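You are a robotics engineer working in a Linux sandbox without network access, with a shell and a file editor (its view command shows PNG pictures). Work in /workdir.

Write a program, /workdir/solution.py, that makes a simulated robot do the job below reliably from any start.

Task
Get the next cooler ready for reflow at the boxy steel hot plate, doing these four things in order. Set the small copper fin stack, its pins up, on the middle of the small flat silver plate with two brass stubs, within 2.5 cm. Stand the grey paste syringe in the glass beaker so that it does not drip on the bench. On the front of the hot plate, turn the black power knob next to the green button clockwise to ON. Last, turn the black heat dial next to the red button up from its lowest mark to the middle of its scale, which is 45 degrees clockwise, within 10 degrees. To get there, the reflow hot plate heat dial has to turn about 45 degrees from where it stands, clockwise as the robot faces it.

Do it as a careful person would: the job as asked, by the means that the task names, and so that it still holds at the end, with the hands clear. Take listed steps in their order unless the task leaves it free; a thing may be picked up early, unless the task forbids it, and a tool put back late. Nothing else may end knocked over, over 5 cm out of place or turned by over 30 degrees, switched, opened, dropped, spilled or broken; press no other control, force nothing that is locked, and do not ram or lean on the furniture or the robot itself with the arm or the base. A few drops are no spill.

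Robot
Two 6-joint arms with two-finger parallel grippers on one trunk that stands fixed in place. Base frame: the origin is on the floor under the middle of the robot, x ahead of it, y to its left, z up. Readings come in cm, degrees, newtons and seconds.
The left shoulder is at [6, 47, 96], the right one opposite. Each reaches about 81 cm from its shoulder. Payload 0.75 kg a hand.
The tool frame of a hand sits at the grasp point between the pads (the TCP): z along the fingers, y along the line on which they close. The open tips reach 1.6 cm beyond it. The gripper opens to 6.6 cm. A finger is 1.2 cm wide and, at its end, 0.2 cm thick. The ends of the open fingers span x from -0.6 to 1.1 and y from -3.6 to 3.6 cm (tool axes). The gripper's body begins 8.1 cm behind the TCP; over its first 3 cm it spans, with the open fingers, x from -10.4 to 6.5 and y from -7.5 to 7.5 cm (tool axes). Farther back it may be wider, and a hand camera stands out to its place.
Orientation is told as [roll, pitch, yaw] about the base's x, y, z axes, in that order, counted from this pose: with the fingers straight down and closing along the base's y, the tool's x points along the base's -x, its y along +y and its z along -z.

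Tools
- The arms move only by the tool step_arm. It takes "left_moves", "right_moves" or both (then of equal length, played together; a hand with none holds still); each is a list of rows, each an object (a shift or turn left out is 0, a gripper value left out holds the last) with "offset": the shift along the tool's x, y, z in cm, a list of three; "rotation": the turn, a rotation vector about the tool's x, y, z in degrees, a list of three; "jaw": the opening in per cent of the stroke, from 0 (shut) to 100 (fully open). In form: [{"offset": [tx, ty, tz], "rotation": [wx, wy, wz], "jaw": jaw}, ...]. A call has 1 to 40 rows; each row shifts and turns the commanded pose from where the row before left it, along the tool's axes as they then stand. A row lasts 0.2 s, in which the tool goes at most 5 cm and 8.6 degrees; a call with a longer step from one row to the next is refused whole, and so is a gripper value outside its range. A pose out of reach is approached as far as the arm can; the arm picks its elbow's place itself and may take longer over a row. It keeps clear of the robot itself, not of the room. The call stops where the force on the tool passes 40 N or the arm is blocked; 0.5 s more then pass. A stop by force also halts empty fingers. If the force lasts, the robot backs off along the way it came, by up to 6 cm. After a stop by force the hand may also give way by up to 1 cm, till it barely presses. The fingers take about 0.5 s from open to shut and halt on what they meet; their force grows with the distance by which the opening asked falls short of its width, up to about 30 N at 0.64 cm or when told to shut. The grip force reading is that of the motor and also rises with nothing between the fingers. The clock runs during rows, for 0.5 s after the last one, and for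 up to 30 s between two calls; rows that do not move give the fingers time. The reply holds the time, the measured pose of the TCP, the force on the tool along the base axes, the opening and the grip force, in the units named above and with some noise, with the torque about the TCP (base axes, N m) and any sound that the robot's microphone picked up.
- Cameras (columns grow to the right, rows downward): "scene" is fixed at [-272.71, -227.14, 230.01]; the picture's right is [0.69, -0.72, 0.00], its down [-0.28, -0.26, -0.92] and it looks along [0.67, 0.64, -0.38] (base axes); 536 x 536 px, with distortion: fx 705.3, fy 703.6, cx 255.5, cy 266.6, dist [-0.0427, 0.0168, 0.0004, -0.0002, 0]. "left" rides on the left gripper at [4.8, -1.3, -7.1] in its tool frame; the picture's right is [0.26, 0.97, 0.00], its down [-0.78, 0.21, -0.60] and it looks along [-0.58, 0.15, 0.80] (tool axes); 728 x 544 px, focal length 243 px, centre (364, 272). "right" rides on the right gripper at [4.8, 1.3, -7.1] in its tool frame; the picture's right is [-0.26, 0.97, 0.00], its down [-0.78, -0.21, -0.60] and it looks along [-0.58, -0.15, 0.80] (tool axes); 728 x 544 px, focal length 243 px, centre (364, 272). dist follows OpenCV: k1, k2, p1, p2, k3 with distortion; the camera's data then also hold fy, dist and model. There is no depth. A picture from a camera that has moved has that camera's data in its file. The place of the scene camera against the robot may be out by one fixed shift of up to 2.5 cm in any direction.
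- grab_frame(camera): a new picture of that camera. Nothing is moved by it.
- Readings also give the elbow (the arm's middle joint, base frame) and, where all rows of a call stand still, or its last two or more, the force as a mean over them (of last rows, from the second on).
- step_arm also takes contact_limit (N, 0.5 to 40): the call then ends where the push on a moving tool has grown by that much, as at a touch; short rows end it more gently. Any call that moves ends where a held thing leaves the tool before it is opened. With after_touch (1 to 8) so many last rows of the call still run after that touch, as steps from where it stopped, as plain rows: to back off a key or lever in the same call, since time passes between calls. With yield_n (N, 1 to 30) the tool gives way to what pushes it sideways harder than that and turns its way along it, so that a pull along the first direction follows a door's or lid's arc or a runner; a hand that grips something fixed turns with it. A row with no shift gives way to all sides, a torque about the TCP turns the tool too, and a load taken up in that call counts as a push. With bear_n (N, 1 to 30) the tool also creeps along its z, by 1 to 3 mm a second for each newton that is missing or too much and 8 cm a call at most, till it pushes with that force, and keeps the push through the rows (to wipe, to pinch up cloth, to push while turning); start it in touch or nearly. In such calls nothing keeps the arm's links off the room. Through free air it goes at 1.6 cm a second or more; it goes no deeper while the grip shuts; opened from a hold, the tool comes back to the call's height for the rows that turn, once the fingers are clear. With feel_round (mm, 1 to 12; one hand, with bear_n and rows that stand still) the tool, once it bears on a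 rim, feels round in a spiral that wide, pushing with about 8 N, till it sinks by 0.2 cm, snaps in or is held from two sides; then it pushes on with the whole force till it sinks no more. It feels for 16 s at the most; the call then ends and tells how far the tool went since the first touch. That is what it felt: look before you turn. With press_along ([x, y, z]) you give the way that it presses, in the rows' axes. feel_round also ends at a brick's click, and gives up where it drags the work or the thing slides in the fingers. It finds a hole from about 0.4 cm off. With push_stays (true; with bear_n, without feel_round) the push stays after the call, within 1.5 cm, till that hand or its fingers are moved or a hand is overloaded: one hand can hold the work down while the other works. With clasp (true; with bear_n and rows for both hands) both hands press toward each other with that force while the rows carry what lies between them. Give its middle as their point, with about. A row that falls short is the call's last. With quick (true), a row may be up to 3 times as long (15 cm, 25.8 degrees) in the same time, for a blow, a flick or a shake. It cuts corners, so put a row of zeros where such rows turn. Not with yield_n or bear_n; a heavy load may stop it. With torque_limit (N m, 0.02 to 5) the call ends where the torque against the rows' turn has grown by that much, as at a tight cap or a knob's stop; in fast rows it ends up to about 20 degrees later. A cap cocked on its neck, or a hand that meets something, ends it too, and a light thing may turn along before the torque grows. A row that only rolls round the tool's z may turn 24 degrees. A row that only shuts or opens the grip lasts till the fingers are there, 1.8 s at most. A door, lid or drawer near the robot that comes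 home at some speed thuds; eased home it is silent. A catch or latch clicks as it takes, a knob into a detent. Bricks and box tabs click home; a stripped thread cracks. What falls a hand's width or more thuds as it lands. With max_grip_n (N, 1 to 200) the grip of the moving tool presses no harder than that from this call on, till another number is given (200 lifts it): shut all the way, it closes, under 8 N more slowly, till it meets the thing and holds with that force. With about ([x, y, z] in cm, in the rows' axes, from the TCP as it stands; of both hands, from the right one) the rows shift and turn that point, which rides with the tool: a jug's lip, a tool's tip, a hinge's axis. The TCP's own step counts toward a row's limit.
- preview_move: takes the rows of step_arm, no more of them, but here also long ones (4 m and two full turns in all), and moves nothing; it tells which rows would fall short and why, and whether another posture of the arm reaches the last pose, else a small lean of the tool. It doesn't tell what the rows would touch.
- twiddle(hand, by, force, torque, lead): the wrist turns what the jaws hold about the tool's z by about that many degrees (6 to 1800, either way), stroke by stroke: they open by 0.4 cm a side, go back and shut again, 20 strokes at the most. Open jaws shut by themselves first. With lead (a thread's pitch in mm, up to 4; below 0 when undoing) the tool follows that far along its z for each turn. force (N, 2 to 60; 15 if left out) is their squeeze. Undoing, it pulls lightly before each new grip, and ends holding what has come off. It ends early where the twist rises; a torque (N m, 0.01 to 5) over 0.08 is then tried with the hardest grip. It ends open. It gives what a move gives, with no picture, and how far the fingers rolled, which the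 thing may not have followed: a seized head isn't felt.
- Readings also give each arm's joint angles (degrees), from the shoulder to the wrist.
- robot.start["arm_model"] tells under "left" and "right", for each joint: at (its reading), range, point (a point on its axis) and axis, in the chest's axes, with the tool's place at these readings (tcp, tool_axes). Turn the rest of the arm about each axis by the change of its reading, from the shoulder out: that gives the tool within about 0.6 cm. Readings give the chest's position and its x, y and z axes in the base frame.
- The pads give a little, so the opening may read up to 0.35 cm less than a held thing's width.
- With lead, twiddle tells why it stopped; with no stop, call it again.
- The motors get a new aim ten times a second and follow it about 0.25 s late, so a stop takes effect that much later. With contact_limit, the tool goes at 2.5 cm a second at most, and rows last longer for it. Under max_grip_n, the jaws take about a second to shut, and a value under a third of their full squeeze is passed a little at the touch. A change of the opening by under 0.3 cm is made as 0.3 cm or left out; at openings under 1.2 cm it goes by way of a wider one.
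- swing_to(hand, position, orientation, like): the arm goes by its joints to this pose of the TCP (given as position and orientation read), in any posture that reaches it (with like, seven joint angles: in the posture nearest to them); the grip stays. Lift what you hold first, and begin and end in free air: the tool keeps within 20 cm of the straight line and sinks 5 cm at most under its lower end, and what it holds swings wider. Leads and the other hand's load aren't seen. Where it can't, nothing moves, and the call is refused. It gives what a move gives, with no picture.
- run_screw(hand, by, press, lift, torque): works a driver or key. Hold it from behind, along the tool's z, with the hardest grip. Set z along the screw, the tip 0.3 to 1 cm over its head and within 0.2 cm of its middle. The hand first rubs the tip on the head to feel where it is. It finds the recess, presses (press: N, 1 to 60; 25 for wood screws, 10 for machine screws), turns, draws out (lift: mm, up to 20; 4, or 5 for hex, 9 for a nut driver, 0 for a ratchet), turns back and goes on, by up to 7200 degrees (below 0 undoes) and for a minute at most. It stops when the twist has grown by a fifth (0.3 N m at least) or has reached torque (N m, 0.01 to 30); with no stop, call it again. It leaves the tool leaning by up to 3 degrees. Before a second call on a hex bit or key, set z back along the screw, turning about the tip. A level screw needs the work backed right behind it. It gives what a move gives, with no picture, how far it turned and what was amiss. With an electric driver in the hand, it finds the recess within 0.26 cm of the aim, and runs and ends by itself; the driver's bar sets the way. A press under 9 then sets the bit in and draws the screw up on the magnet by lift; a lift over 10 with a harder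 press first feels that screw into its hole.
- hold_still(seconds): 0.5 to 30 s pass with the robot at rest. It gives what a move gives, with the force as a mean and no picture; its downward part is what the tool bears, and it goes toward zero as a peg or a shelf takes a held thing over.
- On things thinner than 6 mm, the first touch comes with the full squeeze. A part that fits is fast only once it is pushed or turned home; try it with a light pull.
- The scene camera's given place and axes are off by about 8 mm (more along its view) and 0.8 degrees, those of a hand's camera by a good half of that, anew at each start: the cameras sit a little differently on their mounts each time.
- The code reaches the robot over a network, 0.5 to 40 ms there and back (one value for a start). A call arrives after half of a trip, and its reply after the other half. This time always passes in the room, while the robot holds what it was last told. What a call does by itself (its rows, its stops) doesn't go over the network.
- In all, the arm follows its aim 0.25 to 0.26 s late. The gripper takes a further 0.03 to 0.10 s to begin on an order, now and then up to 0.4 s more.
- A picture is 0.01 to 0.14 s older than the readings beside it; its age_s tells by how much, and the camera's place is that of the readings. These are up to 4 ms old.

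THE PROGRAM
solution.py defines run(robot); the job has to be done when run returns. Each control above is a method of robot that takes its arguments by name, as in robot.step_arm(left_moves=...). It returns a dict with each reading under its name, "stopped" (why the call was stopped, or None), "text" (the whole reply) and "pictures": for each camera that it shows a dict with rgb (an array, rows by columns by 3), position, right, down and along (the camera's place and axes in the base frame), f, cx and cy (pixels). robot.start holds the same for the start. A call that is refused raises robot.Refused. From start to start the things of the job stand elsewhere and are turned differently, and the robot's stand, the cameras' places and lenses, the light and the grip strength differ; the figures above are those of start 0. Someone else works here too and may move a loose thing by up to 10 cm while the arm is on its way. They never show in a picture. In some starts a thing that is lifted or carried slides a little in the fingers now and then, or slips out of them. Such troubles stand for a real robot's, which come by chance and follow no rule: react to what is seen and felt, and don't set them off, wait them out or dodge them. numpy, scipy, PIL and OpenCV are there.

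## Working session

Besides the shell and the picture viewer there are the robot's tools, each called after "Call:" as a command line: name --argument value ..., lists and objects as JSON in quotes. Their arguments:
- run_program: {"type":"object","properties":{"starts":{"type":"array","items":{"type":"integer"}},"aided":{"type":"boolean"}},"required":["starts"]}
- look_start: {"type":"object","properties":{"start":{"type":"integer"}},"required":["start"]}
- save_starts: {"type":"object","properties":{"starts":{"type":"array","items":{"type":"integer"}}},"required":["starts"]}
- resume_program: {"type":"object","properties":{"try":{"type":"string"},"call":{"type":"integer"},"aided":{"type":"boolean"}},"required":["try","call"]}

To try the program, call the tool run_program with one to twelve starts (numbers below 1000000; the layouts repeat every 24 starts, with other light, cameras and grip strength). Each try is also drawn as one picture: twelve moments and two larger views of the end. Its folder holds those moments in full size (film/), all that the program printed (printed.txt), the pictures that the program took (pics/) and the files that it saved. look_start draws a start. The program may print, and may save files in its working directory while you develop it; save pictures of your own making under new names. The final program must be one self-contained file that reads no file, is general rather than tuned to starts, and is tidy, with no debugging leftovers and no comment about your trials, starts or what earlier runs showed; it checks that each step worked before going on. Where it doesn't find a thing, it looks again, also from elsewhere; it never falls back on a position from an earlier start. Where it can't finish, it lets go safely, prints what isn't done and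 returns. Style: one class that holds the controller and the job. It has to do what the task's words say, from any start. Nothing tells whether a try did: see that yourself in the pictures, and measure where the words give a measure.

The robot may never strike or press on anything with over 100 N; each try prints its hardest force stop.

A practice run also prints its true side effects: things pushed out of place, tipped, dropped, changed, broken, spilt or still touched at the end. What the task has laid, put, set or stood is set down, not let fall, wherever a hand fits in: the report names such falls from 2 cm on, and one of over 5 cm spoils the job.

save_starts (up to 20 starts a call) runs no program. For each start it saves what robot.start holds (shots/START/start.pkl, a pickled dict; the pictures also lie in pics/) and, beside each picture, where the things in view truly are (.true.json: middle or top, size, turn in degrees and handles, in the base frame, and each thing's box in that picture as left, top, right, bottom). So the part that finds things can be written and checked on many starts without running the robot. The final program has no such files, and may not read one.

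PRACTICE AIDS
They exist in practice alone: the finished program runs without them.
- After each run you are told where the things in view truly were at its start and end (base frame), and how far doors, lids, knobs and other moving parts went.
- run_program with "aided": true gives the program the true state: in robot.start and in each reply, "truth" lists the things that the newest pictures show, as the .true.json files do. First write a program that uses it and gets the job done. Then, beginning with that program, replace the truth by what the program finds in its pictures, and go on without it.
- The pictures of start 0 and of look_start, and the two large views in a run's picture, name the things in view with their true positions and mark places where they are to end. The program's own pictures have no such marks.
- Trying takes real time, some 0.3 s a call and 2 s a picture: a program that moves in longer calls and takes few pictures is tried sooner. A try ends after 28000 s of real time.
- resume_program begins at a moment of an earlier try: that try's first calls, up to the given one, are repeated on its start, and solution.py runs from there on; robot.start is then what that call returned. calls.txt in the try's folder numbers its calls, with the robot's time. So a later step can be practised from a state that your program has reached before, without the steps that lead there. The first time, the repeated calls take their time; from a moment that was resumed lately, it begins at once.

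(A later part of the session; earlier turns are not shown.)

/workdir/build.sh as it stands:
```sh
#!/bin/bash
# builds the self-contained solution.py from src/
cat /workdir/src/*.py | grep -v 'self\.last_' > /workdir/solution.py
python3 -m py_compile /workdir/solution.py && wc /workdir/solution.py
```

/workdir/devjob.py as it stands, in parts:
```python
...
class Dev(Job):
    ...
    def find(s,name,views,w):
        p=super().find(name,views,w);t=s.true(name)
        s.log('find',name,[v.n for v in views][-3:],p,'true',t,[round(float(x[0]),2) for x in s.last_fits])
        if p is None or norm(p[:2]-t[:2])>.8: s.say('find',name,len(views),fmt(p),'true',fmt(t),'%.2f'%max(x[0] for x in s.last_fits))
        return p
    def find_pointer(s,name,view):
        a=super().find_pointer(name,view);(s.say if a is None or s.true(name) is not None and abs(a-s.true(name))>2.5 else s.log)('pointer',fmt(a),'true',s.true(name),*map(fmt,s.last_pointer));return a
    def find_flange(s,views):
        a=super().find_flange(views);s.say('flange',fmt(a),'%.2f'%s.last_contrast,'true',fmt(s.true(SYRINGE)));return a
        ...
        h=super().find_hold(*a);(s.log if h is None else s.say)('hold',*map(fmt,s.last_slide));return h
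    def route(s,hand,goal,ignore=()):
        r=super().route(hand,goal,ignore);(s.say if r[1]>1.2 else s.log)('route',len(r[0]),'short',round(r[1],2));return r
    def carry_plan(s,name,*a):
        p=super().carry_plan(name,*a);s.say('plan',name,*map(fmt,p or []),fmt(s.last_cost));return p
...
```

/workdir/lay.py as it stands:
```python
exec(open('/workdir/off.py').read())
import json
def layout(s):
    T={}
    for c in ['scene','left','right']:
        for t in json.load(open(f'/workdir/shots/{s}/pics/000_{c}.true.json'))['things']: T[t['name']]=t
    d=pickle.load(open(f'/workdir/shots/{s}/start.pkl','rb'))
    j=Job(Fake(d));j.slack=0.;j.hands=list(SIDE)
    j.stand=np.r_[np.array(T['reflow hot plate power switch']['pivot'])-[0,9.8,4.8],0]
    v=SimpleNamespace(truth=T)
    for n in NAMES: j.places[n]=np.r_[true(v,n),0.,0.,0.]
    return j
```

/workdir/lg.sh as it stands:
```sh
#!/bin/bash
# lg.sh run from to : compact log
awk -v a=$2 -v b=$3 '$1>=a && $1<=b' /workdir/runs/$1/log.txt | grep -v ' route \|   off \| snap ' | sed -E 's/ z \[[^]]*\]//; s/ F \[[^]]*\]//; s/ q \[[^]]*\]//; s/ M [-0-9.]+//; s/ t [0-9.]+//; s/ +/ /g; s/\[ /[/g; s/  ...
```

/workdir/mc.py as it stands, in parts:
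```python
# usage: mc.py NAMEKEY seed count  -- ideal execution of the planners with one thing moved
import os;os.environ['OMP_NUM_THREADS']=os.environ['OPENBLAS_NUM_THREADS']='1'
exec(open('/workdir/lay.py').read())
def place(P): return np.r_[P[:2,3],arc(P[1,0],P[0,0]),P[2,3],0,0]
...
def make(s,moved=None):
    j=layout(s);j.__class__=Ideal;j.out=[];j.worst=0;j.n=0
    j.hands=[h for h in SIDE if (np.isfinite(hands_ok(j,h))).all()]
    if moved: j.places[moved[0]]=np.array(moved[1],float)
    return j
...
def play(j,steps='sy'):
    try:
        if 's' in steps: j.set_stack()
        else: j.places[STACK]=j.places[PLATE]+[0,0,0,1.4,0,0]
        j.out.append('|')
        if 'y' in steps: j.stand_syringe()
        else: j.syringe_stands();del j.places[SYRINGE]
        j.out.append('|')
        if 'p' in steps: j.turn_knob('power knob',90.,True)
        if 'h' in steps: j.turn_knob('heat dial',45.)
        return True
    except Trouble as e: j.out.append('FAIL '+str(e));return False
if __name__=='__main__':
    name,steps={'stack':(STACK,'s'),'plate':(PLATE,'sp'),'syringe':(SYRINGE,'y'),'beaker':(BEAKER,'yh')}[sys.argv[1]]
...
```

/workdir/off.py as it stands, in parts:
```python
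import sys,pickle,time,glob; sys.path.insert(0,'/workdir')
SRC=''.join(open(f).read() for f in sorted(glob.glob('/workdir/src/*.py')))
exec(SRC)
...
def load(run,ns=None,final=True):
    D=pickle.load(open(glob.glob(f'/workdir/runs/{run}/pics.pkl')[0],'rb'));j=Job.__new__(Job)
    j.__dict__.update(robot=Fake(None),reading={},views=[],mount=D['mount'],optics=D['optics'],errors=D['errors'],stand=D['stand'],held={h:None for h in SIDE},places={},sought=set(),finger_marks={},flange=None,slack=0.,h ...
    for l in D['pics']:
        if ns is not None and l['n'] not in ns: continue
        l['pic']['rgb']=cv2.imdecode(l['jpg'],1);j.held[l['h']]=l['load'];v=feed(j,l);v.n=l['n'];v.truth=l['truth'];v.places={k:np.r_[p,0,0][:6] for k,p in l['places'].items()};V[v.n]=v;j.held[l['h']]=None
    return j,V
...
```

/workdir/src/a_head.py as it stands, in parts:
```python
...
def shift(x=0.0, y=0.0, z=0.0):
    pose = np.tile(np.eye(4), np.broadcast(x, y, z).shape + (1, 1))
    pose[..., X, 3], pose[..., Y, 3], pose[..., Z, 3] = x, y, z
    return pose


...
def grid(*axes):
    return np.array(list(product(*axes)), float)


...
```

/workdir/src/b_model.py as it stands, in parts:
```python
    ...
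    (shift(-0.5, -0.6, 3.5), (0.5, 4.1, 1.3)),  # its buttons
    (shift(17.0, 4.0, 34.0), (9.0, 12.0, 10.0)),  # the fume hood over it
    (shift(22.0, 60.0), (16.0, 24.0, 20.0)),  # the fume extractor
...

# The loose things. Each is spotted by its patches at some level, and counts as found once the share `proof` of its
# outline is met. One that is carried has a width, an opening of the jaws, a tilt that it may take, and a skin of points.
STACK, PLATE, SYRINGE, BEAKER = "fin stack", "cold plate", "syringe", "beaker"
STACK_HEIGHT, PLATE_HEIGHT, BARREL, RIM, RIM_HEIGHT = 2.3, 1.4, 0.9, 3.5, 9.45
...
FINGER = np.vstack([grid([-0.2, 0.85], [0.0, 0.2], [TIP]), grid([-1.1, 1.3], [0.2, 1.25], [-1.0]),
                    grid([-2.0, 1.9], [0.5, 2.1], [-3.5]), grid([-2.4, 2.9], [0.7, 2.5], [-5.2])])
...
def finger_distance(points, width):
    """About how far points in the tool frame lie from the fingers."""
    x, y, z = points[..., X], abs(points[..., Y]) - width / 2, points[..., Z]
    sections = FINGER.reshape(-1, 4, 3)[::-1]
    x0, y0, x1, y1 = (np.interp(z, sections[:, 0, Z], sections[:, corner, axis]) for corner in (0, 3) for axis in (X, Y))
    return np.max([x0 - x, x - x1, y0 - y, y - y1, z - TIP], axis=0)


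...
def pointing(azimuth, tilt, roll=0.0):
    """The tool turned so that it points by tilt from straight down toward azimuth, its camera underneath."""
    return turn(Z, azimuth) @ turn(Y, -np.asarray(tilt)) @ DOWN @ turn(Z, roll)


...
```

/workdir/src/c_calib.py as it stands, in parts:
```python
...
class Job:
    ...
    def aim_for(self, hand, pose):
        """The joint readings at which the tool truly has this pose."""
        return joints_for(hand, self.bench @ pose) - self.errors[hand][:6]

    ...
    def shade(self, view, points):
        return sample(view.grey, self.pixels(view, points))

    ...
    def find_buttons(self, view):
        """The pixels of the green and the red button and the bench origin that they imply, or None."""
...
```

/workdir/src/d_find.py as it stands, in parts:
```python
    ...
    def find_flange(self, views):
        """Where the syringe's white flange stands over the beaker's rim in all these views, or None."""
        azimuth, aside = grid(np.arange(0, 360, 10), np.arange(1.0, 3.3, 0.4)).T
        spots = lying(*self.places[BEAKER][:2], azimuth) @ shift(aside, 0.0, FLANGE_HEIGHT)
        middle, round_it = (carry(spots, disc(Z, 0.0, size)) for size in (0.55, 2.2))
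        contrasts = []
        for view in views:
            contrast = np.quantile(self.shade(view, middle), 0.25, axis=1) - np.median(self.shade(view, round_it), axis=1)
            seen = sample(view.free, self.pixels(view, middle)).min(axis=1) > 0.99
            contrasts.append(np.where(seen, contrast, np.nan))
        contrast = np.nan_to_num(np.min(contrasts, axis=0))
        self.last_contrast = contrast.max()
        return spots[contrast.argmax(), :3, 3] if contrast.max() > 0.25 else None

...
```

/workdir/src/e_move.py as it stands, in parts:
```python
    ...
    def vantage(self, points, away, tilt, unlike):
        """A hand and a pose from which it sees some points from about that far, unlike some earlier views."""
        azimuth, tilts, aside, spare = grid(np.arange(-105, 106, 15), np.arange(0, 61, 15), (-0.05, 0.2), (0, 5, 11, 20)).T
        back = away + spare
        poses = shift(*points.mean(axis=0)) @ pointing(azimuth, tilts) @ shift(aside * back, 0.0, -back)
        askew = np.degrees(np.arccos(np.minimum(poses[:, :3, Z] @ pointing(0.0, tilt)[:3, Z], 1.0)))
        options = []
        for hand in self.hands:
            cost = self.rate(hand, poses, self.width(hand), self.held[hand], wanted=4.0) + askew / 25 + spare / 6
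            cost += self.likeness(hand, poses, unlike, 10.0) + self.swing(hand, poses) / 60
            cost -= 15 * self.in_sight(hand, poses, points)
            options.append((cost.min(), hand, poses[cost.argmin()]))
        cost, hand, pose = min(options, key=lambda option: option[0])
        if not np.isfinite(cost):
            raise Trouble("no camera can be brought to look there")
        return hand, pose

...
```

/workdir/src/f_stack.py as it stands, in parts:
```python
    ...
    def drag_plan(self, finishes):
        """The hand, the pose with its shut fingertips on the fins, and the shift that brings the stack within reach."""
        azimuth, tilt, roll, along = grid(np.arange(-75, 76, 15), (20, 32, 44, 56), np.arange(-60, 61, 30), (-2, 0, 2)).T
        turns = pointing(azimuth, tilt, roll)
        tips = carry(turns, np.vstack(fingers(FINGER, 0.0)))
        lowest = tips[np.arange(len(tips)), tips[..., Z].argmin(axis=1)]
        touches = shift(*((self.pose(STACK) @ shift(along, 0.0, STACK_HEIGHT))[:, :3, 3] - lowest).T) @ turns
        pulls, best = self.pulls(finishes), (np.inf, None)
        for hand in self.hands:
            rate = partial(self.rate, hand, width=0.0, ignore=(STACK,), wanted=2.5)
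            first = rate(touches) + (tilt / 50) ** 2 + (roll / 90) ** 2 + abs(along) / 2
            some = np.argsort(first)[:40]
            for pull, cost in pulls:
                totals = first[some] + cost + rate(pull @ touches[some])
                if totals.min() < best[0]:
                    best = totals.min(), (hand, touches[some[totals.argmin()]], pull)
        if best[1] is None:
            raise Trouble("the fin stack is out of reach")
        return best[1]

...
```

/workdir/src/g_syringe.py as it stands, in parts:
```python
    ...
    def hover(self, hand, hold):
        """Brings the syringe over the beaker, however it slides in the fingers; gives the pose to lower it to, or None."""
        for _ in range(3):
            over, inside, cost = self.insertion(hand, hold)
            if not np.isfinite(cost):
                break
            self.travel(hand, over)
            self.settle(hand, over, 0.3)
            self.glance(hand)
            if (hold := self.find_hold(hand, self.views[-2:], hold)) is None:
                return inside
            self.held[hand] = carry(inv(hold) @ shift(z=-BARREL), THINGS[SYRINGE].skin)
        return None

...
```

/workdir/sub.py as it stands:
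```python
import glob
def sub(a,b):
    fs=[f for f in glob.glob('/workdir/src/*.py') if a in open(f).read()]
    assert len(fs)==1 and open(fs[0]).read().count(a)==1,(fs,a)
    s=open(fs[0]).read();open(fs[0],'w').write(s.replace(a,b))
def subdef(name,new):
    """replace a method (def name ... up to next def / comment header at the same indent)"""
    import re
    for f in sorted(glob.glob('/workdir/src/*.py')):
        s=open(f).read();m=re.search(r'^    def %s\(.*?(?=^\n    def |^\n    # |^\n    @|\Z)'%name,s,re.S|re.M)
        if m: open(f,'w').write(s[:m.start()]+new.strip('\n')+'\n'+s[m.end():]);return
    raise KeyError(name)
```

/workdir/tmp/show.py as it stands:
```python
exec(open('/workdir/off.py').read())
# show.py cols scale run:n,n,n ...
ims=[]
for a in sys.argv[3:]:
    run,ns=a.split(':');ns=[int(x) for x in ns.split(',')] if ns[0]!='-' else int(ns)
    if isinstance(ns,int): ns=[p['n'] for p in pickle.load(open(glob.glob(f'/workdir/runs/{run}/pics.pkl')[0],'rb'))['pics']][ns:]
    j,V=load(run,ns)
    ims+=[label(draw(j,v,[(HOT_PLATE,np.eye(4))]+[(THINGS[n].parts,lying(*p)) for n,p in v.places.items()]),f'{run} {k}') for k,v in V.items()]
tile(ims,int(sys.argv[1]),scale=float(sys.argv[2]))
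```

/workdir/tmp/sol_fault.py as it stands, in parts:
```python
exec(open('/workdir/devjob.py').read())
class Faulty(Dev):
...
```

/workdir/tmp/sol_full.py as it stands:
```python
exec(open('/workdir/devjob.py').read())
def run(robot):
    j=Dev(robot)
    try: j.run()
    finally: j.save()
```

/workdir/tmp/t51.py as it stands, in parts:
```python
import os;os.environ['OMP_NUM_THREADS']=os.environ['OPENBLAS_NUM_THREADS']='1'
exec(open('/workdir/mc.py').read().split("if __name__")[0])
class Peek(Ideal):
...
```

```bash
cd /workdir; cat > tmp/e9.py <<'EOF'
from sub import *
sub('''# The loose things. Each is spotted by its patches at some level, and counts as found once the share `proof` of its
# outline is met. One that is carried has a width, an opening of the jaws, a tilt that it may take, and a skin of points.
''','''# The loose things. Each is spotted by its patches at some level, and counts as found once the share `proof` of its
# outline is met. One that is carried has a width, an opening for the jaws, a tilt that it may take, and a skin.
''')
sub('''    sections = FINGER.reshape(-1, 4, 3)[::-1]
    x0, y0, x1, y1 = (np.interp(z, sections[:, 0, Z], sections[:, corner, axis]) for corner in (0, 3) for axis in (X, Y))
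''','''    low, high = FINGER[-4::-4], FINGER[::-4]
    x0, y0, x1, y1 = (np.interp(z, edge[:, Z], edge[:, axis]) for edge in (low, high) for axis in (X, Y))
''')
sub('''            contrast = np.quantile(self.shade(view, middle), 0.25, axis=1) - np.median(self.shade(view, round_it), axis=1)
''','''            contrast = np.quantile(self.shade(view, middle), 0.25, axis=1) - np.median(self.shade(view, ring), axis=1)
''')
sub('middle, round_it = (','middle, ring = (')
sub('grid(np.arange(-105, 106, 15), np.arange(0, 61, 15), (-0.05, 0.2), (0, 5, 11, 20)).T','grid(range(-105, 106, 15), range(0, 61, 15), (-0.05, 0.2), (0, 5, 11, 20)).T')
sub('grid(np.arange(-75, 76, 15), (20, 32, 44, 56), np.arange(-60, 61, 30), (-2, 0, 2)).T','grid(range(-75, 76, 15), (20, 32, 44, 56), range(-60, 61, 30), (-2, 0, 2)).T')
sub('''"""Brings the syringe over the beaker, however it slides in the fingers; gives the pose to lower it to, or None."""''',
    '''"""Brings the syringe over the beaker, even if it slides in the fingers; gives the pose down in it, or None."""''')
sub('the fume hood over it','the fume nozzle over it')
EOF
PYTHONPATH=. python3 tmp/e9.py && ./build.sh; awk 'length>120 {print FILENAME":"FNR": "length": "$0}' src/*.py | cut -c5-
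python3 - <<'EOF'
s=open('/workdir/devjob.py').read()
a=s.index('    def route(');b=s.index('    def carry_plan')
s=s[:a]+'''    def route(s,hand,goal):
        r=super().route(hand,goal);(s.say if s.last_short>1.2 else s.log)('route',len(r),'short',round(s.last_short,2));return r
'''+s[b:]
open('/workdir/devjob.py','w').write(s)
EOF
cat > tmp/t52.py <<'EOF'
# old and new code must agree
import sys,glob,pickle,os
os.environ['OMP_NUM_THREADS']=os.environ['OPENBLAS_NUM_THREADS']='1'
src=open('/workdir/mc.py').read().split("if __name__")[0].replace("exec(open('/workdir/lay.py').read())","")
off=open('/workdir/off.py').read().replace('/workdir/src/',sys.argv[1]+'/')
exec(off);exec(open('/workdir/lay.py').read().split('\n',1)[1]);exec(src)
for k in (0,2,9,15,21):
    j=make(k);play(j,'syph');print(k,*j.out)
j,V=load('024_start33');ns=sorted(V)
for n in ns[11::4]:
    v=V[n]
    for name in v.places:
        j.places=dict(v.places);p=j.find(name,[v],13.);print(n,name,None if p is None else p.round(2),round(max(f[0] for f in j.last_fits),2))
j.places=dict(V[ns[-1]].places);print(j.find_flange([V[n] for n in ns[-2:]]),round(j.last_contrast,3));print([np.round(j.find_buttons(V[n])[1],2) for n in ns[1:4]])
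j,V=load('022_start23');ns=sorted(V)
for n in ns[-2:]: print(j.find_pointer('heat dial',V[n]))
j=make(9);j.joints=lambda h:j.aim_for(h,shift(-10,3,8)@pointing(0,20));j.width=lambda h:6.6
r=j.route('left',j.aim_for('left',shift(-6,24,5)@pointing(20,20)));print(np.array(r[0] if isinstance(r,tuple) else r))
print(finger_distance(grid([-2,0,1],[0,2.5],[-4,0,2]),3.))
EOF
python3 tmp/t52.py /workdir/tmp/src_pre_tidy > tmp/old.txt 2>&1 & python3 tmp/t52.py /workdir/src > tmp/new.txt 2>&1; wait; diff tmp/old.txt tmp/new.txt && wc tmp/new.txt; tail -12 tmp/new.txt
```

```text
 1527  9386 78883 /workdir/solution.py
16c16
< 160 beaker [ -2.31 -17.37  -4.78   0.     0.     0.  ] 0.55
---
> 160 beaker [ -2.31 -17.37  -4.77   0.     0.     0.  ] 0.6
25,26c25,26
< 0.16199237700544353
< 46.19671454414543
---
> 0.16199564500223587
> 46.196722685997536
160 fin stack [-17.02  14.9  -23.3    1.4    0.     0.  ] 1.03
160 syringe [-15.11   2.35  84.79   0.     0.     0.  ] 0.89
200 beaker [-14.38 -14.7   -4.11   0.     0.     0.  ] 0.99
200 cold plate None 0.53
200 fin stack None 0.34
[-13.54 -17.5   10.7 ] 0.683
[array([59.04,  4.77, 83.9 ]), array([59.46,  3.35, 83.14]), array([59.03,  4.35, 82.74])]
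0.16199564500223587
46.196722685997536
[[ 30.53  14.25 102.16 -19.52  52.22  61.02]
 [ 27.25  22.9   91.83 -18.37  52.84  56.81]]
[ 2.06  1.62  1.8  -0.12  1.25  1.8   2.06  1.62  1.5  -0.44  0.15  0.8   2.06  1.62  1.5  -0.44  0.15  0.8 ]
```

```bash
cd /workdir; cp tmp/sol_full.py solution.py
```

```text
(no output)
```

Call:
run_program --starts '[24,47,48,49,50,52,53,54]' --aided true

```text
start 24: the program ran to its end; ended at 576 s after 342 calls; force stops 0; side effects: none; picture: runs/025_start24/film.png
truly, at the start (base frame, cm): pasted fin stack middle [64.3, -15.5, 86.1], turned -70.0 degrees; dull cold plate middle [60.7, 8.8, 85.7], turned 130.0 degrees; paste syringe middle [50.8, -8.1, 85.9], turned -162.0 degrees; glass beaker middle [45.6, -28.1, 89.7], turned 90.0 degrees; force stand middle [-138.1, -27.8, 97.5], turned -90.0 degrees; reflow hot plate power switch middle [66.8, -5.2, 89.8], turned to 0.0 degrees (shut 0.0, open 90.0); reflow hot plate heat dial middle [66.8, -25.8, 91.0], turned to 0.0 degrees (shut 0.0, open 90.0)
truly, at the end (base frame, cm): pasted fin stack middle [61.1, 8.2, 87.5], turned -50.0 degrees; dull cold plate middle [60.7, 8.9, 85.7], turned 129.0 degrees; paste syringe middle [44.8, -27.0, 90.8], turned -44.0 degrees; glass beaker middle [45.6, -28.0, 89.7], turned 90.0 degrees; force stand middle [-138.1, -27.8, 97.5], turned -90.0 degrees; reflow hot plate power switch middle [66.8, -5.2, 89.8], turned to 90.0 degrees (shut 0.0, open 90.0); reflow hot plate heat dial middle [66.8, -25.8, 91.0], turned to 44.6 degrees (shut 0.0, open 90.0); new filter cartridge middle [55.0, 42.0, 87.0], turned -87.0 degrees; contact thermometer middle [60.9, -38.6, 86.2], turned 70.0 degrees
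truly, parts that move: reflow hot plate power switch turns from 0 (shut) to 90 (open) degrees: 0 at the start, 0 to 90 on the way, 90 at the end; reflow hot plate heat dial turns from 0 (shut) to 90 (open) degrees: 0 at the start, 0 to 44.6 on the way, 44.6 at the end; reflow hot plate start button slides from 0 (shut) to 4 (open) mm: -0 at the start, -0 to -0 on the way, -0 at the end; reflow hot plate stop button slides from 0 (shut) to 4 (open) mm: -0 at the start, -0 to -0 on the way, -0 at the end; fume extractor filter door turns from 0 (shut) to 110 (open) degrees: 0 at the start, 0 to 0 on the way, 0 at the end; soldering bench solder drawer slides from 0 (shut) to 384 (open) mm: 0 at the start, 0 to 0 on the way, 0 at the end; fume extractor power switch turns from 0 (shut) to 90 (open) degrees: 0 at the start, 0 to 0 on the way, 0 at the end; fume extractor fan turns from 0 (shut) to 360 (open) degrees: 0 at the start, 0 to 0 on the way, 0 at the end
46 find fin stack 14 None true [ -3.6  -0.5   1.1 -70.    0. ] 0.42
57 drag right P[-12.   0.   0.]
83 plan fin stack right 9 P[-23.  14.   0.] 5.6
92 moved syringe [-17.1   6.9   0.9] [-14.7  14.3   0.9] hand P[-13.7  -1.6   4.6]
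106 moved syringe [-14.7  14.4   0.9] [-14.8  14.4   1.3] hand P[-23.1  14.    3.8]
107 moved syringe [-14.8  14.4   1.3] [-15.5  14.1   3. ] hand P[-23.6  13.9   3.7]
108 moved syringe [-15.5  14.1   3. ] [-14.9  14.3   0.9] hand P[-23.5  13.4   2.2]
109 moved syringe [-14.9  14.3   0.9] [-14.4  14.2   0.9] hand P[-22.8  13.    2.2]
121 plan fin stack left 30 None 0.9
137 in-hand jump fin stack [ 0.1 -0.  -0.1] [ 1.5 -1.8  6.1] z 8.7
137 STOP stopped in row 5 (left hand): the held thing left  P[-21.3  16.8   8.7]
137 SLIP fin stack P[-21.3  16.8   8.7]
143 fell to [-23.1  15.    1.1 -77.    0. ]
150 plan fin stack left 12 None 0.9
183 find cold plate 1 [ -7.1  23.8 129.2   0.    0.    0. ] true [ -6.6  23.2 129. ] 0.99
183 stack off by 0.2
183 plan syringe right 1 None 6.3
194 plan syringe right 24 P[-23.   6.   0.] 10.1
231 plan syringe right 84 None 2.8
275 flange [-23.2 -10.5  10.7] 0.58 true [-23.1 -12.    5.8 -44.  105. ]
294 twist power knob right 28-64 cost 8.6 -> 62.5 True
319 twist power knob right 62-92 cost 3.6 -> 90.0 True
339 twist heat dial right 0-45 cost 2.1 -> 44.6 True
342 real 736 s, cpu 182, clock 576, 276 MB

start 47: the program ran to its end; ended at 378 s after 205 calls; force stops 0; side effects: none; picture: runs/025_start47/film.png
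truly, at the start (base frame, cm): pasted fin stack middle [50.1, -5.8, 86.1], turned 43.0 degrees; dull cold plate middle [55.1, 17.3, 85.7], turned -27.0 degrees; paste syringe middle [36.8, -2.9, 85.9], turned 36.0 degrees; glass beaker middle [40.0, -17.6, 89.7], turned 90.0 degrees; reflow hot plate power switch middle [61.8, 9.8, 89.8], turned to 0.0 degrees (shut 0.0, open 90.0); reflow hot plate heat dial middle [61.8, -10.8, 91.0], turned to 0.0 degrees (shut 0.0, open 90.0); contact thermometer middle [47.5, -30.0, 86.2], turned 70.0 degrees; reflow hot plate start button middle [62.3, 2.2, 89.8], slid to -0.0 (shut 0.0, open 0.4); reflow hot plate stop button middle [62.3, -3.4, 89.8], slid to -0.0 (shut 0.0, open 0.4)
truly, at the end (base frame, cm): pasted fin stack middle [54.2, 17.5, 87.5], turned -12.0 degrees; dull cold plate middle [55.1, 17.3, 85.7], turned -27.0 degrees; paste syringe middle [39.6, -16.5, 90.7], turned -62.0 degrees; glass beaker middle [40.0, -17.6, 89.7], turned 90.0 degrees; reflow hot plate power switch middle [61.8, 9.8, 89.8], turned to 89.3 degrees (shut 0.0, open 90.0); reflow hot plate heat dial middle [61.8, -10.8, 91.0], turned to 45.4 degrees (shut 0.0, open 90.0); contact thermometer middle [47.5, -30.0, 86.2], turned 70.0 degrees; new filter cartridge middle [50.0, 57.0, 87.0], turned -87.0 degrees; fume extractor filter door middle [68.2, 54.5, 100.6], turned to 0.0 degrees (shut 0.0, open 110.0)
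truly, parts that move: reflow hot plate power switch turns from 0 (shut) to 90 (open) degrees: 0 at the start, 0 to 90 on the way, 89.3 at the end; reflow hot plate heat dial turns from 0 (shut) to 90 (open) degrees: 0 at the start, 0 to 45.4 on the way, 45.4 at the end; reflow hot plate start button slides from 0 (shut) to 4 (open) mm: -0 at the start, -0 to -0 on the way, -0 at the end; reflow hot plate stop button slides from 0 (shut) to 4 (open) mm: -0 at the start, -0 to -0 on the way, -0 at the end; fume extractor filter door turns from 0 (shut) to 110 (open) degrees: 0 at the start, 0 to 0 on the way, 0 at the end; soldering bench solder drawer slides from 0 (shut) to 384 (open) mm: 0 at the start, 0 to 0 on the way, 0 at the end; soldering bench fins drawer slides from 0 (shut) to 384 (open) mm: 0 at the start, 0 to 0 on the way, 0 at the end
46 plan fin stack right 6 P[-16.  -6.   0.] 5.8
82 plan fin stack left 12 None 1.3
114 stack off by 0.2
114 plan syringe right 280 None 3.7
158 flange [-24.9 -15.7  10.7] 0.64 true [-23.3 -16.5   5.7 -62.   73. ]
179 twist power knob left 37-92 cost 5.0 -> 89.3 True
202 twist heat dial right 9-45 cost 2.2 -> 45.4 True
205 real 523 s, cpu 116, clock 378, 254 MB

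start 48: the program ran to its end; ended at 429 s after 252 calls; force stops 0; side effects: none; picture: runs/025_start48/film.png
truly, at the start (base frame, cm): pasted fin stack middle [64.3, -15.5, 86.1], turned -70.0 degrees; dull cold plate middle [60.7, 8.8, 85.7], turned 129.0 degrees; paste syringe middle [50.8, -8.1, 85.9], turned -162.0 degrees; glass beaker middle [45.6, -28.1, 89.7], turned 90.0 degrees; force stand middle [-138.1, -27.8, 97.5], turned -90.0 degrees; reflow hot plate power switch middle [66.8, -5.2, 89.8], turned to 0.0 degrees (shut 0.0, open 90.0); reflow hot plate heat dial middle [66.8, -25.8, 91.0], turned to 0.0 degrees (shut 0.0, open 90.0); reflow hot plate stop button middle [67.3, -18.4, 89.8], slid to -0.0 (shut 0.0, open 0.4); reflow hot plate start button middle [67.3, -12.8, 89.8], slid to -0.0 (shut 0.0, open 0.4)
truly, at the end (base frame, cm): pasted fin stack middle [61.2, 8.0, 87.5], turned -51.0 degrees; dull cold plate middle [60.7, 8.8, 85.7], turned 130.0 degrees; paste syringe middle [46.2, -28.7, 90.7], turned 134.0 degrees; glass beaker middle [45.6, -28.1, 89.7], turned 90.0 degrees; force stand middle [-138.1, -27.8, 97.5], turned -90.0 degrees; reflow hot plate power switch middle [66.8, -5.2, 89.8], turned to 90.0 degrees (shut 0.0, open 90.0); reflow hot plate heat dial middle [66.8, -25.8, 91.0], turned to 44.7 degrees (shut 0.0, open 90.0); new filter cartridge middle [55.0, 42.0, 87.0], turned -87.0 degrees; contact thermometer middle [60.9, -38.6, 86.2], turned 70.0 degrees
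truly, parts that move: reflow hot plate power switch turns from 0 (shut) to 90 (open) degrees: 0 at the start, 0 to 90 on the way, 90 at the end; reflow hot plate heat dial turns from 0 (shut) to 90 (open) degrees: 0 at the start, 0 to 44.7 on the way, 44.7 at the end; reflow hot plate stop button slides from 0 (shut) to 4 (open) mm: -0 at the start, -0 to -0 on the way, -0 at the end; reflow hot plate start button slides from 0 (shut) to 4 (open) mm: -0 at the start, -0 to -0 on the way, -0 at the end; fume extractor filter door turns from 0 (shut) to 110 (open) degrees: 0 at the start, 0 to 0 on the way, 0 at the end; soldering bench solder drawer slides from 0 (shut) to 384 (open) mm: 0 at the start, 0 to 0 on the way, 0 at the end; fume extractor power switch turns from 0 (shut) to 90 (open) degrees: 0 at the start, 0 to 0 on the way, 0 at the end
46 find fin stack 14 None true [ -3.6  -0.5   1.1 -70.    0. ] 0.27
57 drag right P[-12.   0.   0.]
82 plan fin stack right 18 P[-23.  14.   0.] 5.7
111 plan fin stack left 30 None 1.0
144 stack off by 0.1
144 plan syringe right 1 None 6.3
186 flange [-20.8 -14.7  10.7] 0.68 true [-21.7 -13.7   5.7 134.   72. ]
205 twist power knob right 28-64 cost 8.6 -> 63.5 True
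228 twist power knob right 83-92 cost 3.8 -> 90.0 True
249 twist heat dial right 0-45 cost 2.0 -> 44.7 True
252 real 577 s, cpu 135, clock 429, 276 MB

start 49: the program ran to its end; ended at 400 s after 223 calls; force stops 0; side effects: none; picture: runs/025_start49/film.png
truly, at the start (base frame, cm): pasted fin stack middle [58.9, -9.0, 86.1], turned -33.0 degrees; dull cold plate middle [49.2, 14.0, 85.7], turned 54.0 degrees; paste syringe middle [45.2, -16.8, 85.9], turned 10.0 degrees; glass beaker middle [45.0, -23.9, 89.7], turned 90.0 degrees; force stand middle [-138.1, -17.8, 97.5], turned -90.0 degrees; reflow hot plate power switch middle [66.8, 4.8, 89.8], turned to 0.0 degrees (shut 0.0, open 90.0); reflow hot plate heat dial middle [66.8, -15.8, 91.0], turned to 0.0 degrees (shut 0.0, open 90.0); contact thermometer middle [52.5, -36.3, 86.2], turned 70.0 degrees
truly, at the end (base frame, cm): pasted fin stack middle [48.8, 13.1, 87.5], turned -126.0 degrees; dull cold plate middle [49.2, 14.0, 85.7], turned 54.0 degrees; paste syringe middle [45.1, -22.7, 90.7], turned -71.0 degrees; glass beaker middle [45.0, -23.9, 89.7], turned 90.0 degrees; force stand middle [-138.1, -17.8, 97.5], turned -90.0 degrees; reflow hot plate power switch middle [66.8, 4.8, 89.8], turned to 90.0 degrees (shut 0.0, open 90.0); contact thermometer middle [52.5, -36.3, 86.2], turned 70.0 degrees; new filter cartridge middle [55.0, 52.0, 87.0], turned -87.0 degrees
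truly, parts that move: reflow hot plate power switch turns from 0 (shut) to 90 (open) degrees: 0 at the start, 0 to 90 on the way, 90 at the end; reflow hot plate heat dial turns from 0 (shut) to 90 (open) degrees: 0 at the start, 0 to 45.1 on the way, 45.1 at the end; reflow hot plate start button slides from 0 (shut) to 4 (open) mm: -0 at the start, -0 to -0 on the way, -0 at the end; reflow hot plate stop button slides from 0 (shut) to 4 (open) mm: -0 at the start, -0 to -0 on the way, -0 at the end; fume extractor filter door turns from 0 (shut) to 110 (open) degrees: 0 at the start, 0 to 0 on the way, 0 at the end; fume extractor power switch turns from 0 (shut) to 90 (open) degrees: 0 at the start, 0 to 0 on the way, 0 at the end; soldering bench solder drawer slides from 0 (shut) to 384 (open) mm: 0 at the start, 0 to 0 on the way, 0 at the end
46 drag right P[-8.5  8.5  0. ]
73 plan fin stack left 30 None 0.8
92 find cold plate 1 None true [-19.2  18.3  54. ] 0.38
108 stack off by 0.2
108 plan syringe right 87 None 5.4
125 route 3 short 1.53
126 in-hand jump syringe [0.2 0.1 0.4] [ 0.3 -0.3  0.3] z 23.3
153 flange [-23.  -16.3  10.7] 0.53 true [-22.8 -17.7   5.7 -71.   75. ]
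175 twist power knob left 18-46 cost 11.7 -> 45.4 True
198 twist power knob left 83-92 cost 7.4 -> 90.0 True
220 twist heat dial right 9-45 cost 2.0 -> 45.1 True
223 real 551 s, cpu 121, clock 400, 254 MB

start 50: the program ran to its end; ended at 360 s after 218 calls; force stops 0; side effects: none; picture: runs/025_start50/film.png
truly, at the start (base frame, cm): pasted fin stack middle [47.8, -26.6, 86.1], turned -170.0 degrees; dull cold plate middle [43.2, 5.5, 85.7], turned -73.0 degrees; paste syringe middle [35.6, -12.7, 85.9], turned 141.0 degrees; glass beaker middle [35.0, -29.7, 89.7], turned 90.0 degrees; force stand middle [-148.1, -27.8, 97.5], turned -90.0 degrees; reflow hot plate power switch middle [56.8, -5.2, 89.8], turned to 0.0 degrees (shut 0.0, open 90.0); reflow hot plate heat dial middle [56.8, -25.8, 91.0], turned to 0.0 degrees (shut 0.0, open 90.0); new filter cartridge middle [45.0, 42.0, 87.0], turned -87.0 degrees; fume extractor filter door middle [63.2, 39.5, 100.6], turned to 0.0 degrees (shut 0.0, open 110.0); reflow hot plate stop button middle [57.3, -18.4, 89.8], slid to -0.0 (shut 0.0, open 0.4); contact thermometer middle [42.5, -42.1, 86.2], turned 70.0 degrees; unbrazed chamber middle [44.1, 68.5, 85.2], turned -85.0 degrees; fume extractor power switch middle [62.8, 46.0, 91.0], turned to 0.0 degrees (shut 0.0, open 90.0); reflow hot plate start button middle [57.3, -12.8, 89.8], slid to -0.0 (shut 0.0, open 0.4)
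truly, at the end (base frame, cm): pasted fin stack middle [43.0, 6.4, 87.5], turned -88.0 degrees; dull cold plate middle [43.2, 5.5, 85.7], turned -73.0 degrees; paste syringe middle [34.9, -29.4, 90.7], turned 83.0 degrees; glass beaker middle [35.0, -29.7, 89.7], turned 90.0 degrees; force stand middle [-148.1, -27.8, 97.5], turned -90.0 degrees; reflow hot plate power switch middle [56.8, -5.2, 89.8], turned to 90.0 degrees (shut 0.0, open 90.0); reflow hot plate heat dial middle [56.8, -25.8, 91.0], turned to 45.6 degrees (shut 0.0, open 90.0); contact thermometer middle [42.5, -42.1, 86.2], turned 70.0 degrees; new filter cartridge middle [45.0, 42.0, 87.0], turned -87.0 degrees; fume extractor filter door middle [63.2, 39.5, 100.6], turned to 0.0 degrees (shut 0.0, open 110.0)
truly, parts that move: reflow hot plate power switch turns from 0 (shut) to 90 (open) degrees: 0 at the start, 0 to 90 on the way, 90 at the end; reflow hot plate heat dial turns from 0 (shut) to 90 (open) degrees: 0 at the start, 0 to 45.6 on the way, 45.6 at the end; fume extractor filter door turns from 0 (shut) to 110 (open) degrees: 0 at the start, 0 to 0 on the way, 0 at the end; reflow hot plate stop button slides from 0 (shut) to 4 (open) mm: -0 at the start, -0 to -0 on the way, -0 at the end; fume extractor power switch turns from 0 (shut) to 90 (open) degrees: 0 at the start, 0 to 0 on the way, 0 at the end; reflow hot plate start button slides from 0 (shut) to 4 (open) mm: -0 at the start, -0 to -0 on the way, -0 at the end; soldering bench solder drawer slides from 0 (shut) to 384 (open) mm: 0 at the start, 0 to 0 on the way, 0 at the end; soldering bench fins drawer slides from 0 (shut) to 384 (open) mm: 0 at the start, 0 to 0 on the way, 0 at the end
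46 plan fin stack right 6 P[-9. -6.  0.] 6.2
63 route 2 short 1.27
77 plan fin stack right 12 None 1.2
111 stack off by 0.1
111 plan syringe right 84 None 2.8
154 flange [-22.  -14.   10.7] 0.69 true [-23.  -14.4   5.7  83.   90. ]
173 twist power knob right 18-55 cost 6.5 -> 54.0 True
193 twist power knob right 63-92 cost 4.1 -> 90.0 True
215 twist heat dial right 0-45 cost 1.9 -> 45.6 True
218 real 510 s, cpu 113, clock 360, 254 MB

start 52: the program ran to its end; ended at 469 s after 257 calls; force stops 1, the hardest at 40 N; side effects: none; picture: runs/025_start52/film.png
truly, at the start (base frame, cm): pasted fin stack middle [53.9, 0.1, 86.1], turned 15.0 degrees; dull cold plate middle [38.3, 13.7, 85.7], turned -132.0 degrees; paste syringe middle [37.4, -3.3, 85.9], turned -79.0 degrees; glass beaker middle [45.0, -9.6, 89.7], turned 90.0 degrees; reflow hot plate power switch middle [56.8, 14.8, 89.8], turned to 0.0 degrees (shut 0.0, open 90.0); reflow hot plate heat dial middle [56.8, -5.8, 91.0], turned to 0.0 degrees (shut 0.0, open 90.0); contact thermometer middle [42.5, -26.5, 86.2], turned 70.0 degrees; reflow hot plate stop button middle [57.3, 1.6, 89.8], slid to -0.0 (shut 0.0, open 0.4); reflow hot plate start button middle [57.3, 7.2, 89.8], slid to -0.0 (shut 0.0, open 0.4)
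truly, at the end (base frame, cm): pasted fin stack middle [38.7, 14.5, 87.5], turned 47.0 degrees; dull cold plate middle [38.3, 13.7, 85.7], turned -132.0 degrees; paste syringe middle [45.4, -10.1, 90.7], turned 145.0 degrees; glass beaker middle [44.9, -9.5, 89.7], turned 90.0 degrees; reflow hot plate power switch middle [56.8, 14.8, 89.8], turned to 90.0 degrees (shut 0.0, open 90.0); reflow hot plate heat dial middle [56.8, -5.8, 91.0], turned to 46.1 degrees (shut 0.0, open 90.0); contact thermometer middle [42.5, -26.5, 86.2], turned 70.0 degrees; new filter cartridge middle [45.0, 62.0, 87.0], turned -87.0 degrees; fume extractor filter door middle [63.2, 59.5, 100.6], turned to 0.0 degrees (shut 0.0, open 110.0)
truly, parts that move: reflow hot plate power switch turns from 0 (shut) to 90 (open) degrees: 0 at the start, 0 to 90 on the way, 90 at the end; reflow hot plate heat dial turns from 0 (shut) to 90 (open) degrees: 0 at the start, 0 to 46.1 on the way, 46.1 at the end; reflow hot plate stop button slides from 0 (shut) to 4 (open) mm: -0 at the start, -0 to -0 on the way, -0 at the end; reflow hot plate start button slides from 0 (shut) to 4 (open) mm: -0 at the start, -0 to -0 on the way, -0 at the end; fume extractor filter door turns from 0 (shut) to 110 (open) degrees: 0 at the start, 0 to 0 on the way, 0 at the end; soldering bench solder drawer slides from 0 (shut) to 384 (open) mm: 0 at the start, 0 to 0 on the way, 0 at the end
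46 drag left P[-6.7  6.7  0. ]
71 plan fin stack left 18 None 0.1
98 in-hand jump fin stack [ 0.1  0.1 -0.1] [-0.1  0.1  0.7] z 6.1
104 in-hand jump fin stack [-0.1  0.1  0.7] [-0.   0.1  0.1] z 3.8
113 stack off by 0.2
113 plan syringe right 58 None 3.4
120 moved syringe [-20.8  -7.8   0.9] [-24.1  -2.2   0.9] hand P[-22.1  -4.3   6.3]
142 plan syringe left 282 None 4.4
187 flange [-11.1 -15.5  10.7] 0.60 true [-12.5 -15.1   5.7 145.   73. ]
207 twist power knob left 28-92 cost 3.7 -> 90.0 True
213 pointer None true 0.0 0.05283737 0.3 [-0.3  0.1 23. ] [0.  0.2]
221 STOP stopped in row 1 (right hand): the force on the to P[ -3.2 -10.9   6.7]
230 twist heat dial right 36-45 cost 12.8 -> 45.8 True
232 pointer 51.5 true 45.8 0.6435056 0.4 [-0.1  0.1 51.5] [0.  0.2]
235 pointer 51.5 true 45.8 0.65526104 0.4 [-0.   0.2 51.5] [0.1 0.2]
254 twist heat dial right 45-45 cost 7.4 -> 46.1 True
257 real 627 s, cpu 164, clock 469, 262 MB

start 53: the program ran to its end; ended at 350 s after 194 calls; force stops 0; side effects: none; picture: runs/025_start53/film.png
truly, at the start (base frame, cm): pasted fin stack middle [47.8, -6.9, 86.1], turned 97.0 degrees; dull cold plate middle [48.7, 16.9, 85.7], turned 161.0 degrees; paste syringe middle [34.7, 4.1, 85.9], turned -118.0 degrees; glass beaker middle [33.9, -8.7, 89.7], turned -59.0 degrees; reflow hot plate power switch middle [56.8, 4.8, 89.8], turned to 0.0 degrees (shut 0.0, open 90.0); reflow hot plate heat dial middle [56.8, -15.8, 91.0], turned to 0.0 degrees (shut 0.0, open 90.0); reflow hot plate stop button middle [57.3, -8.4, 89.8], slid to -0.0 (shut 0.0, open 0.4); contact thermometer middle [50.8, -28.6, 86.2], turned 70.0 degrees; reflow hot plate start button middle [57.3, -2.8, 89.8], slid to -0.0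 (shut 0.0, open 0.4)
truly, at the end (base frame, cm): pasted fin stack middle [49.5, 16.6, 87.5], turned 175.0 degrees; dull cold plate middle [48.7, 16.9, 85.7], turned 160.0 degrees; paste syringe middle [33.6, -9.7, 90.7], turned 63.0 degrees; glass beaker middle [33.9, -8.8, 89.7], turned -59.0 degrees; reflow hot plate power switch middle [56.8, 4.8, 89.8], turned to 90.0 degrees (shut 0.0, open 90.0); reflow hot plate heat dial middle [56.8, -15.8, 91.0], turned to 46.1 degrees (shut 0.0, open 90.0); new filter cartridge middle [45.0, 52.0, 87.0], turned -87.0 degrees; fume extractor filter door middle [63.2, 49.5, 100.6], turned to 0.0 degrees (shut 0.0, open 110.0); contact thermometer middle [50.8, -28.6, 86.2], turned 70.0 degrees; fume extractor power switch middle [62.8, 56.0, 91.0], turned to 0.0 degrees (shut 0.0, open 90.0)
truly, parts that move: reflow hot plate power switch turns from 0 (shut) to 90 (open) degrees: 0 at the start, 0 to 90 on the way, 90 at the end; reflow hot plate heat dial turns from 0 (shut) to 90 (open) degrees: 0 at the start, 0 to 46.1 on the way, 46.1 at the end; reflow hot plate stop button slides from 0 (shut) to 4 (open) mm: -0 at the start, -0 to -0 on the way, -0 at the end; reflow hot plate start button slides from 0 (shut) to 4 (open) mm: -0 at the start, -0 to -0 on the way, -0 at the end; fume extractor filter door turns from 0 (shut) to 110 (open) degrees: 0 at the start, 0 to 0 on the way, 0 at the end; fume extractor power switch turns from 0 (shut) to 90 (open) degrees: 0 at the start, 0 to 0 on the way, 0 at the end; soldering bench solder drawer slides from 0 (shut) to 384 (open) mm: 0 at the start, 0 to 0 on the way, 0 at the end
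46 plan fin stack left 33 None 1.9
80 find fin stack 1 [ -7.4  21.5 174.6   1.4   0.    0. ] true [ -8.4  21.6   2.5 175.    0. ] 0.89
80 stack off by 0.0
80 plan syringe left 84 None 2.8
122 flange [-25.9  -5.6  10.7] 0.66 true [-24.3  -4.7   5.7  63.   73. ]
144 twist power knob left 9-46 cost 4.4 -> 43.1 True
167 twist power knob left 43-92 cost 2.3 -> 90.0 True
191 twist heat dial right 0-45 cost 1.9 -> 46.1 True
194 real 475 s, cpu 106, clock 350, 254 MB

start 54: the program ran to its end; ended at 317 s after 166 calls; force stops 0; side effects: none; picture: runs/025_start54/film.png
truly, at the start (base frame, cm): pasted fin stack middle [36.3, -2.2, 86.1], turned 90.0 degrees; dull cold plate middle [55.7, 17.4, 85.7], turned 50.0 degrees; paste syringe middle [50.8, -10.6, 85.9], turned -116.0 degrees; glass beaker middle [40.0, -15.6, 89.7], turned 90.0 degrees; reflow hot plate power switch middle [61.8, 9.8, 89.8], turned to 0.0 degrees (shut 0.0, open 90.0); reflow hot plate heat dial middle [61.8, -10.8, 91.0], turned to 0.0 degrees (shut 0.0, open 90.0); contact thermometer middle [47.5, -28.0, 86.2], turned 70.0 degrees; reflow hot plate start button middle [62.3, 2.2, 89.8], slid to -0.0 (shut 0.0, open 0.4); reflow hot plate stop button middle [62.3, -3.4, 89.8], slid to -0.0 (shut 0.0, open 0.4)
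truly, at the end (base frame, cm): pasted fin stack middle [54.9, 16.7, 87.5], turned -145.0 degrees; dull cold plate middle [55.7, 17.4, 85.7], turned 50.0 degrees; paste syringe middle [39.2, -15.0, 90.7], turned -53.0 degrees; glass beaker middle [40.0, -15.6, 89.7], turned 90.0 degrees; reflow hot plate power switch middle [61.8, 9.8, 89.8], turned to 90.0 degrees (shut 0.0, open 90.0); reflow hot plate heat dial middle [61.8, -10.8, 91.0], turned to 42.0 degrees (shut 0.0, open 90.0); contact thermometer middle [47.5, -28.0, 86.2], turned 70.0 degrees; new filter cartridge middle [50.0, 57.0, 87.0], turned -87.0 degrees; fume extractor filter door middle [68.2, 54.5, 100.6], turned to 0.0 degrees (shut 0.0, open 110.0)
truly, parts that move: reflow hot plate power switch turns from 0 (shut) to 90 (open) degrees: 0 at the start, 0 to 90 on the way, 90 at the end; reflow hot plate heat dial turns from 0 (shut) to 90 (open) degrees: 0 at the start, 0 to 42 on the way, 42 at the end; reflow hot plate start button slides from 0 (shut) to 4 (open) mm: -0 at the start, -0 to -0 on the way, -0 at the end; reflow hot plate stop button slides from 0 (shut) to 4 (open) mm: -0 at the start, -0 to -0 on the way, -0 at the end; fume extractor filter door turns from 0 (shut) to 110 (open) degrees: 0 at the start, 0 to 0 on the way, 0 at the end; soldering bench solder drawer slides from 0 (shut) to 384 (open) mm: 0 at the start, 0 to 0 on the way, 0 at the end; soldering bench fins drawer slides from 0 (shut) to 384 (open) mm: 0 at the start, 0 to 0 on the way, 0 at the end
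46 plan fin stack left 0 None 0.6
80 stack off by 0.2
80 plan syringe right 30 None 4.6
121 flange [-24.1 -13.5  10.7] 0.57 true [-23.7 -15.    5.7 -53.   71. ]
140 twist power knob left 28-92 cost 4.7 -> 90.0 True
163 twist heat dial right 18-45 cost 2.6 -> 42.0 True
166 real 445 s, cpu 96, clock 317, 254 MB
```

```bash
cd /workdir; ./lg.sh 025_start52 208 257 190 | sed 's/stopped in row/STOP/' | cut -c1-150; python3 tmp/show.py 3 0.7 025_start52:213,232,235,256 025_start49:92,95 2>&1 | tail -3; grep snap runs/025_start52/log.txt | tail -6; grep snap runs/025_start49/log.txt | sed -n 17,22p
```

```text
208 left 1 p [-7.34 5.69 7.79] w 6.6 0.0 S 90.0
209 pointer 90.5 true 90.0 0.98003626 0.7 [0.2 -0.2 90.5] [0.2 -0.2]
209 ## state heat.pkl
210 left 24 p [-29.87 41.34 32.36] w 6.6 0.0 S 0.0
211 right 32 p [-5.51 -11.06 12.55] w 6.6 0.0 S 0.0
212 right 1 p [-5.51 -11.06 12.55] w 6.6 0.0 S 0.0
213 ## pointer None true 0.0 0.05283737 0.3 [-0.3 0.1 23.] [0. 0.2]
214 right 2 p [-5.42 -10.99 12.51] w 4.0 0.1 S 0.0
215 right 2 p [-5.17 -10.82 11.53] w 4.0 0.0 S 0.0
216 right 1 p [-4.79 -11.18 10.43] w 4.0 0.0 S 0.0
217 right 1 p [-4.34 -10.95 9.69] w 4.0 0.1 S 0.0
218 right 1 p [-3.83 -10.68 9.43] w 4.0 0.0 S 0.0
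219 right 2 p [-3.56 -10.92 8.02] w 4.0 0.1 S 0.0
220 right 1 p [-3.34 -10.96 6.74] w 4.0 0.1 S 0.0
221 right 1 p [-3.22 -10.87 6.72] w 4.02 0.4 STOP 1 (right hand): the force on the tool passed its limit at 40 N (the readings are from after the stop
221 ## STOP STOP 1 (right hand): the force on the to P[-3.2 -10.9 6.7]
222 right 2 p [-3.17 -11.12 6.73] w 1.2 33.0 S 36.8
223 right 5 p [-3.18 -11.3 6.65] w 1.18 32.8 S 45.6
224 right 1 p [-3.19 -11.31 6.65] w 1.18 32.9 S 45.8
225 right 2 p [-3.18 -11.26 6.98] w 3.98 0.2 S 45.8
226 right 2 p [-3.59 -11.28 8.8] w 3.98 0.1 S 45.8
227 right 2 p [-4.37 -11.74 9.74] w 3.98 0.1 S 45.8
228 right 2 p [-4.82 -11.89 10.97] w 3.98 0.0 S 45.8
229 right 2 p [-5.52 -12.31 12.29] w 3.98 0.1 S 45.8
230 right 2 p [-5.61 -12.33 12.3] w 6.58 0.0 S 45.8
230 ## twist heat dial right 36-45 cost 12.8 -> 45.8 True
231 right 1 p [-5.62 -12.33 12.33] w 6.58 0.1 S 45.8
232 ## pointer 51.5 true 45.8 0.6435056 0.4 [-0.1 0.1 51.5] [0. 0.2]
233 right 3 p [-5.81 -11.47 12.33] w 6.58 0.1 S 45.8
234 right 1 p [-5.78 -11.47 12.33] w 6.58 0.2 S 45.8
235 ## pointer 51.5 true 45.8 0.65526104 0.4 [-0. 0.2 51.5] [0.1 0.2]
236 right 2 p [-5.77 -11.42 12.35] w 3.98 0.1 S 45.8
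237 right 2 p [-5.5 -11.11 11.46] w 3.98 0.0 S 45.8
238 right 1 p [-4.86 -11.34 10.2] w 3.98 0.1 S 45.8
239 right 1 p [-4.31 -11.04 9.94] w 3.98 0.1 S 45.8
240 right 2 p [-4.16 -11.05 8.68] w 3.98 0.2 S 45.8
241 right 1 p [-3.55 -11.04 8.03] w 3.98 0.1 S 45.8
242 right 1 p [-3.05 -10.85 7.18] w 3.98 0.1 S 45.8
243 right 2 p [-2.8 -10.96 7.17] w 1.0 32.9 S 45.6
244 right 1 p [-2.8 -10.96 7.17] w 1.0 33.0 S 45.7
245 right 2 p [-2.81 -10.97 7.19] w 3.98 0.1 S 46.1
246 right 3 p [-3.27 -11.04 7.63] w 3.98 0.0 S 46.1
247 right 1 p [-3.58 -11.21 7.92] w 3.98 0.1 S 46.1
248 right 1 p [-3.53 -11. 8.6] w 3.98 0.1 S 46.1
249 right 2 p [-4.02 -10.99 9.87] w 3.98 0.0 S 46.1
250 right 2 p [-4.55 -11.07 11.84] w 3.98 0.1 S 46.1
251 right 1 p [-4.81 -11.23 11.32] w 3.98 0.0 S 46.1
252 right 2 p [-5.31 -11.57 12.14] w 3.98 0.1 S 46.1
253 right 1 p [-5.56 -11.3 12.49] w 3.98 0.0 S 46.1
254 right 2 p [-5.47 -11.25 13.31] w 6.58 0.1 S 46.1
254 ## twist heat dial right 45-45 cost 7.4 -> 46.1 True
255 right 1 p [-5.47 -11.24 13.35] w 6.58 0.1 S 46.1
256 pointer 44.2 true 46.1 0.6690159 0.4 [0.1 0.1 44.2] [0.1 0.2]
257 right 27 p [-29.7 -52.04 31.88] w 6.58 0.0 S 46.1
257 ## real 627 s, cpu 164, clock 469, 262 MB
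190 snap left
209 snap left
213 snap right
232 snap right
235 snap right
256 snap right
77 snap left
92 snap left
95 snap left
108 snap left
112 snap right
129 snap right
```

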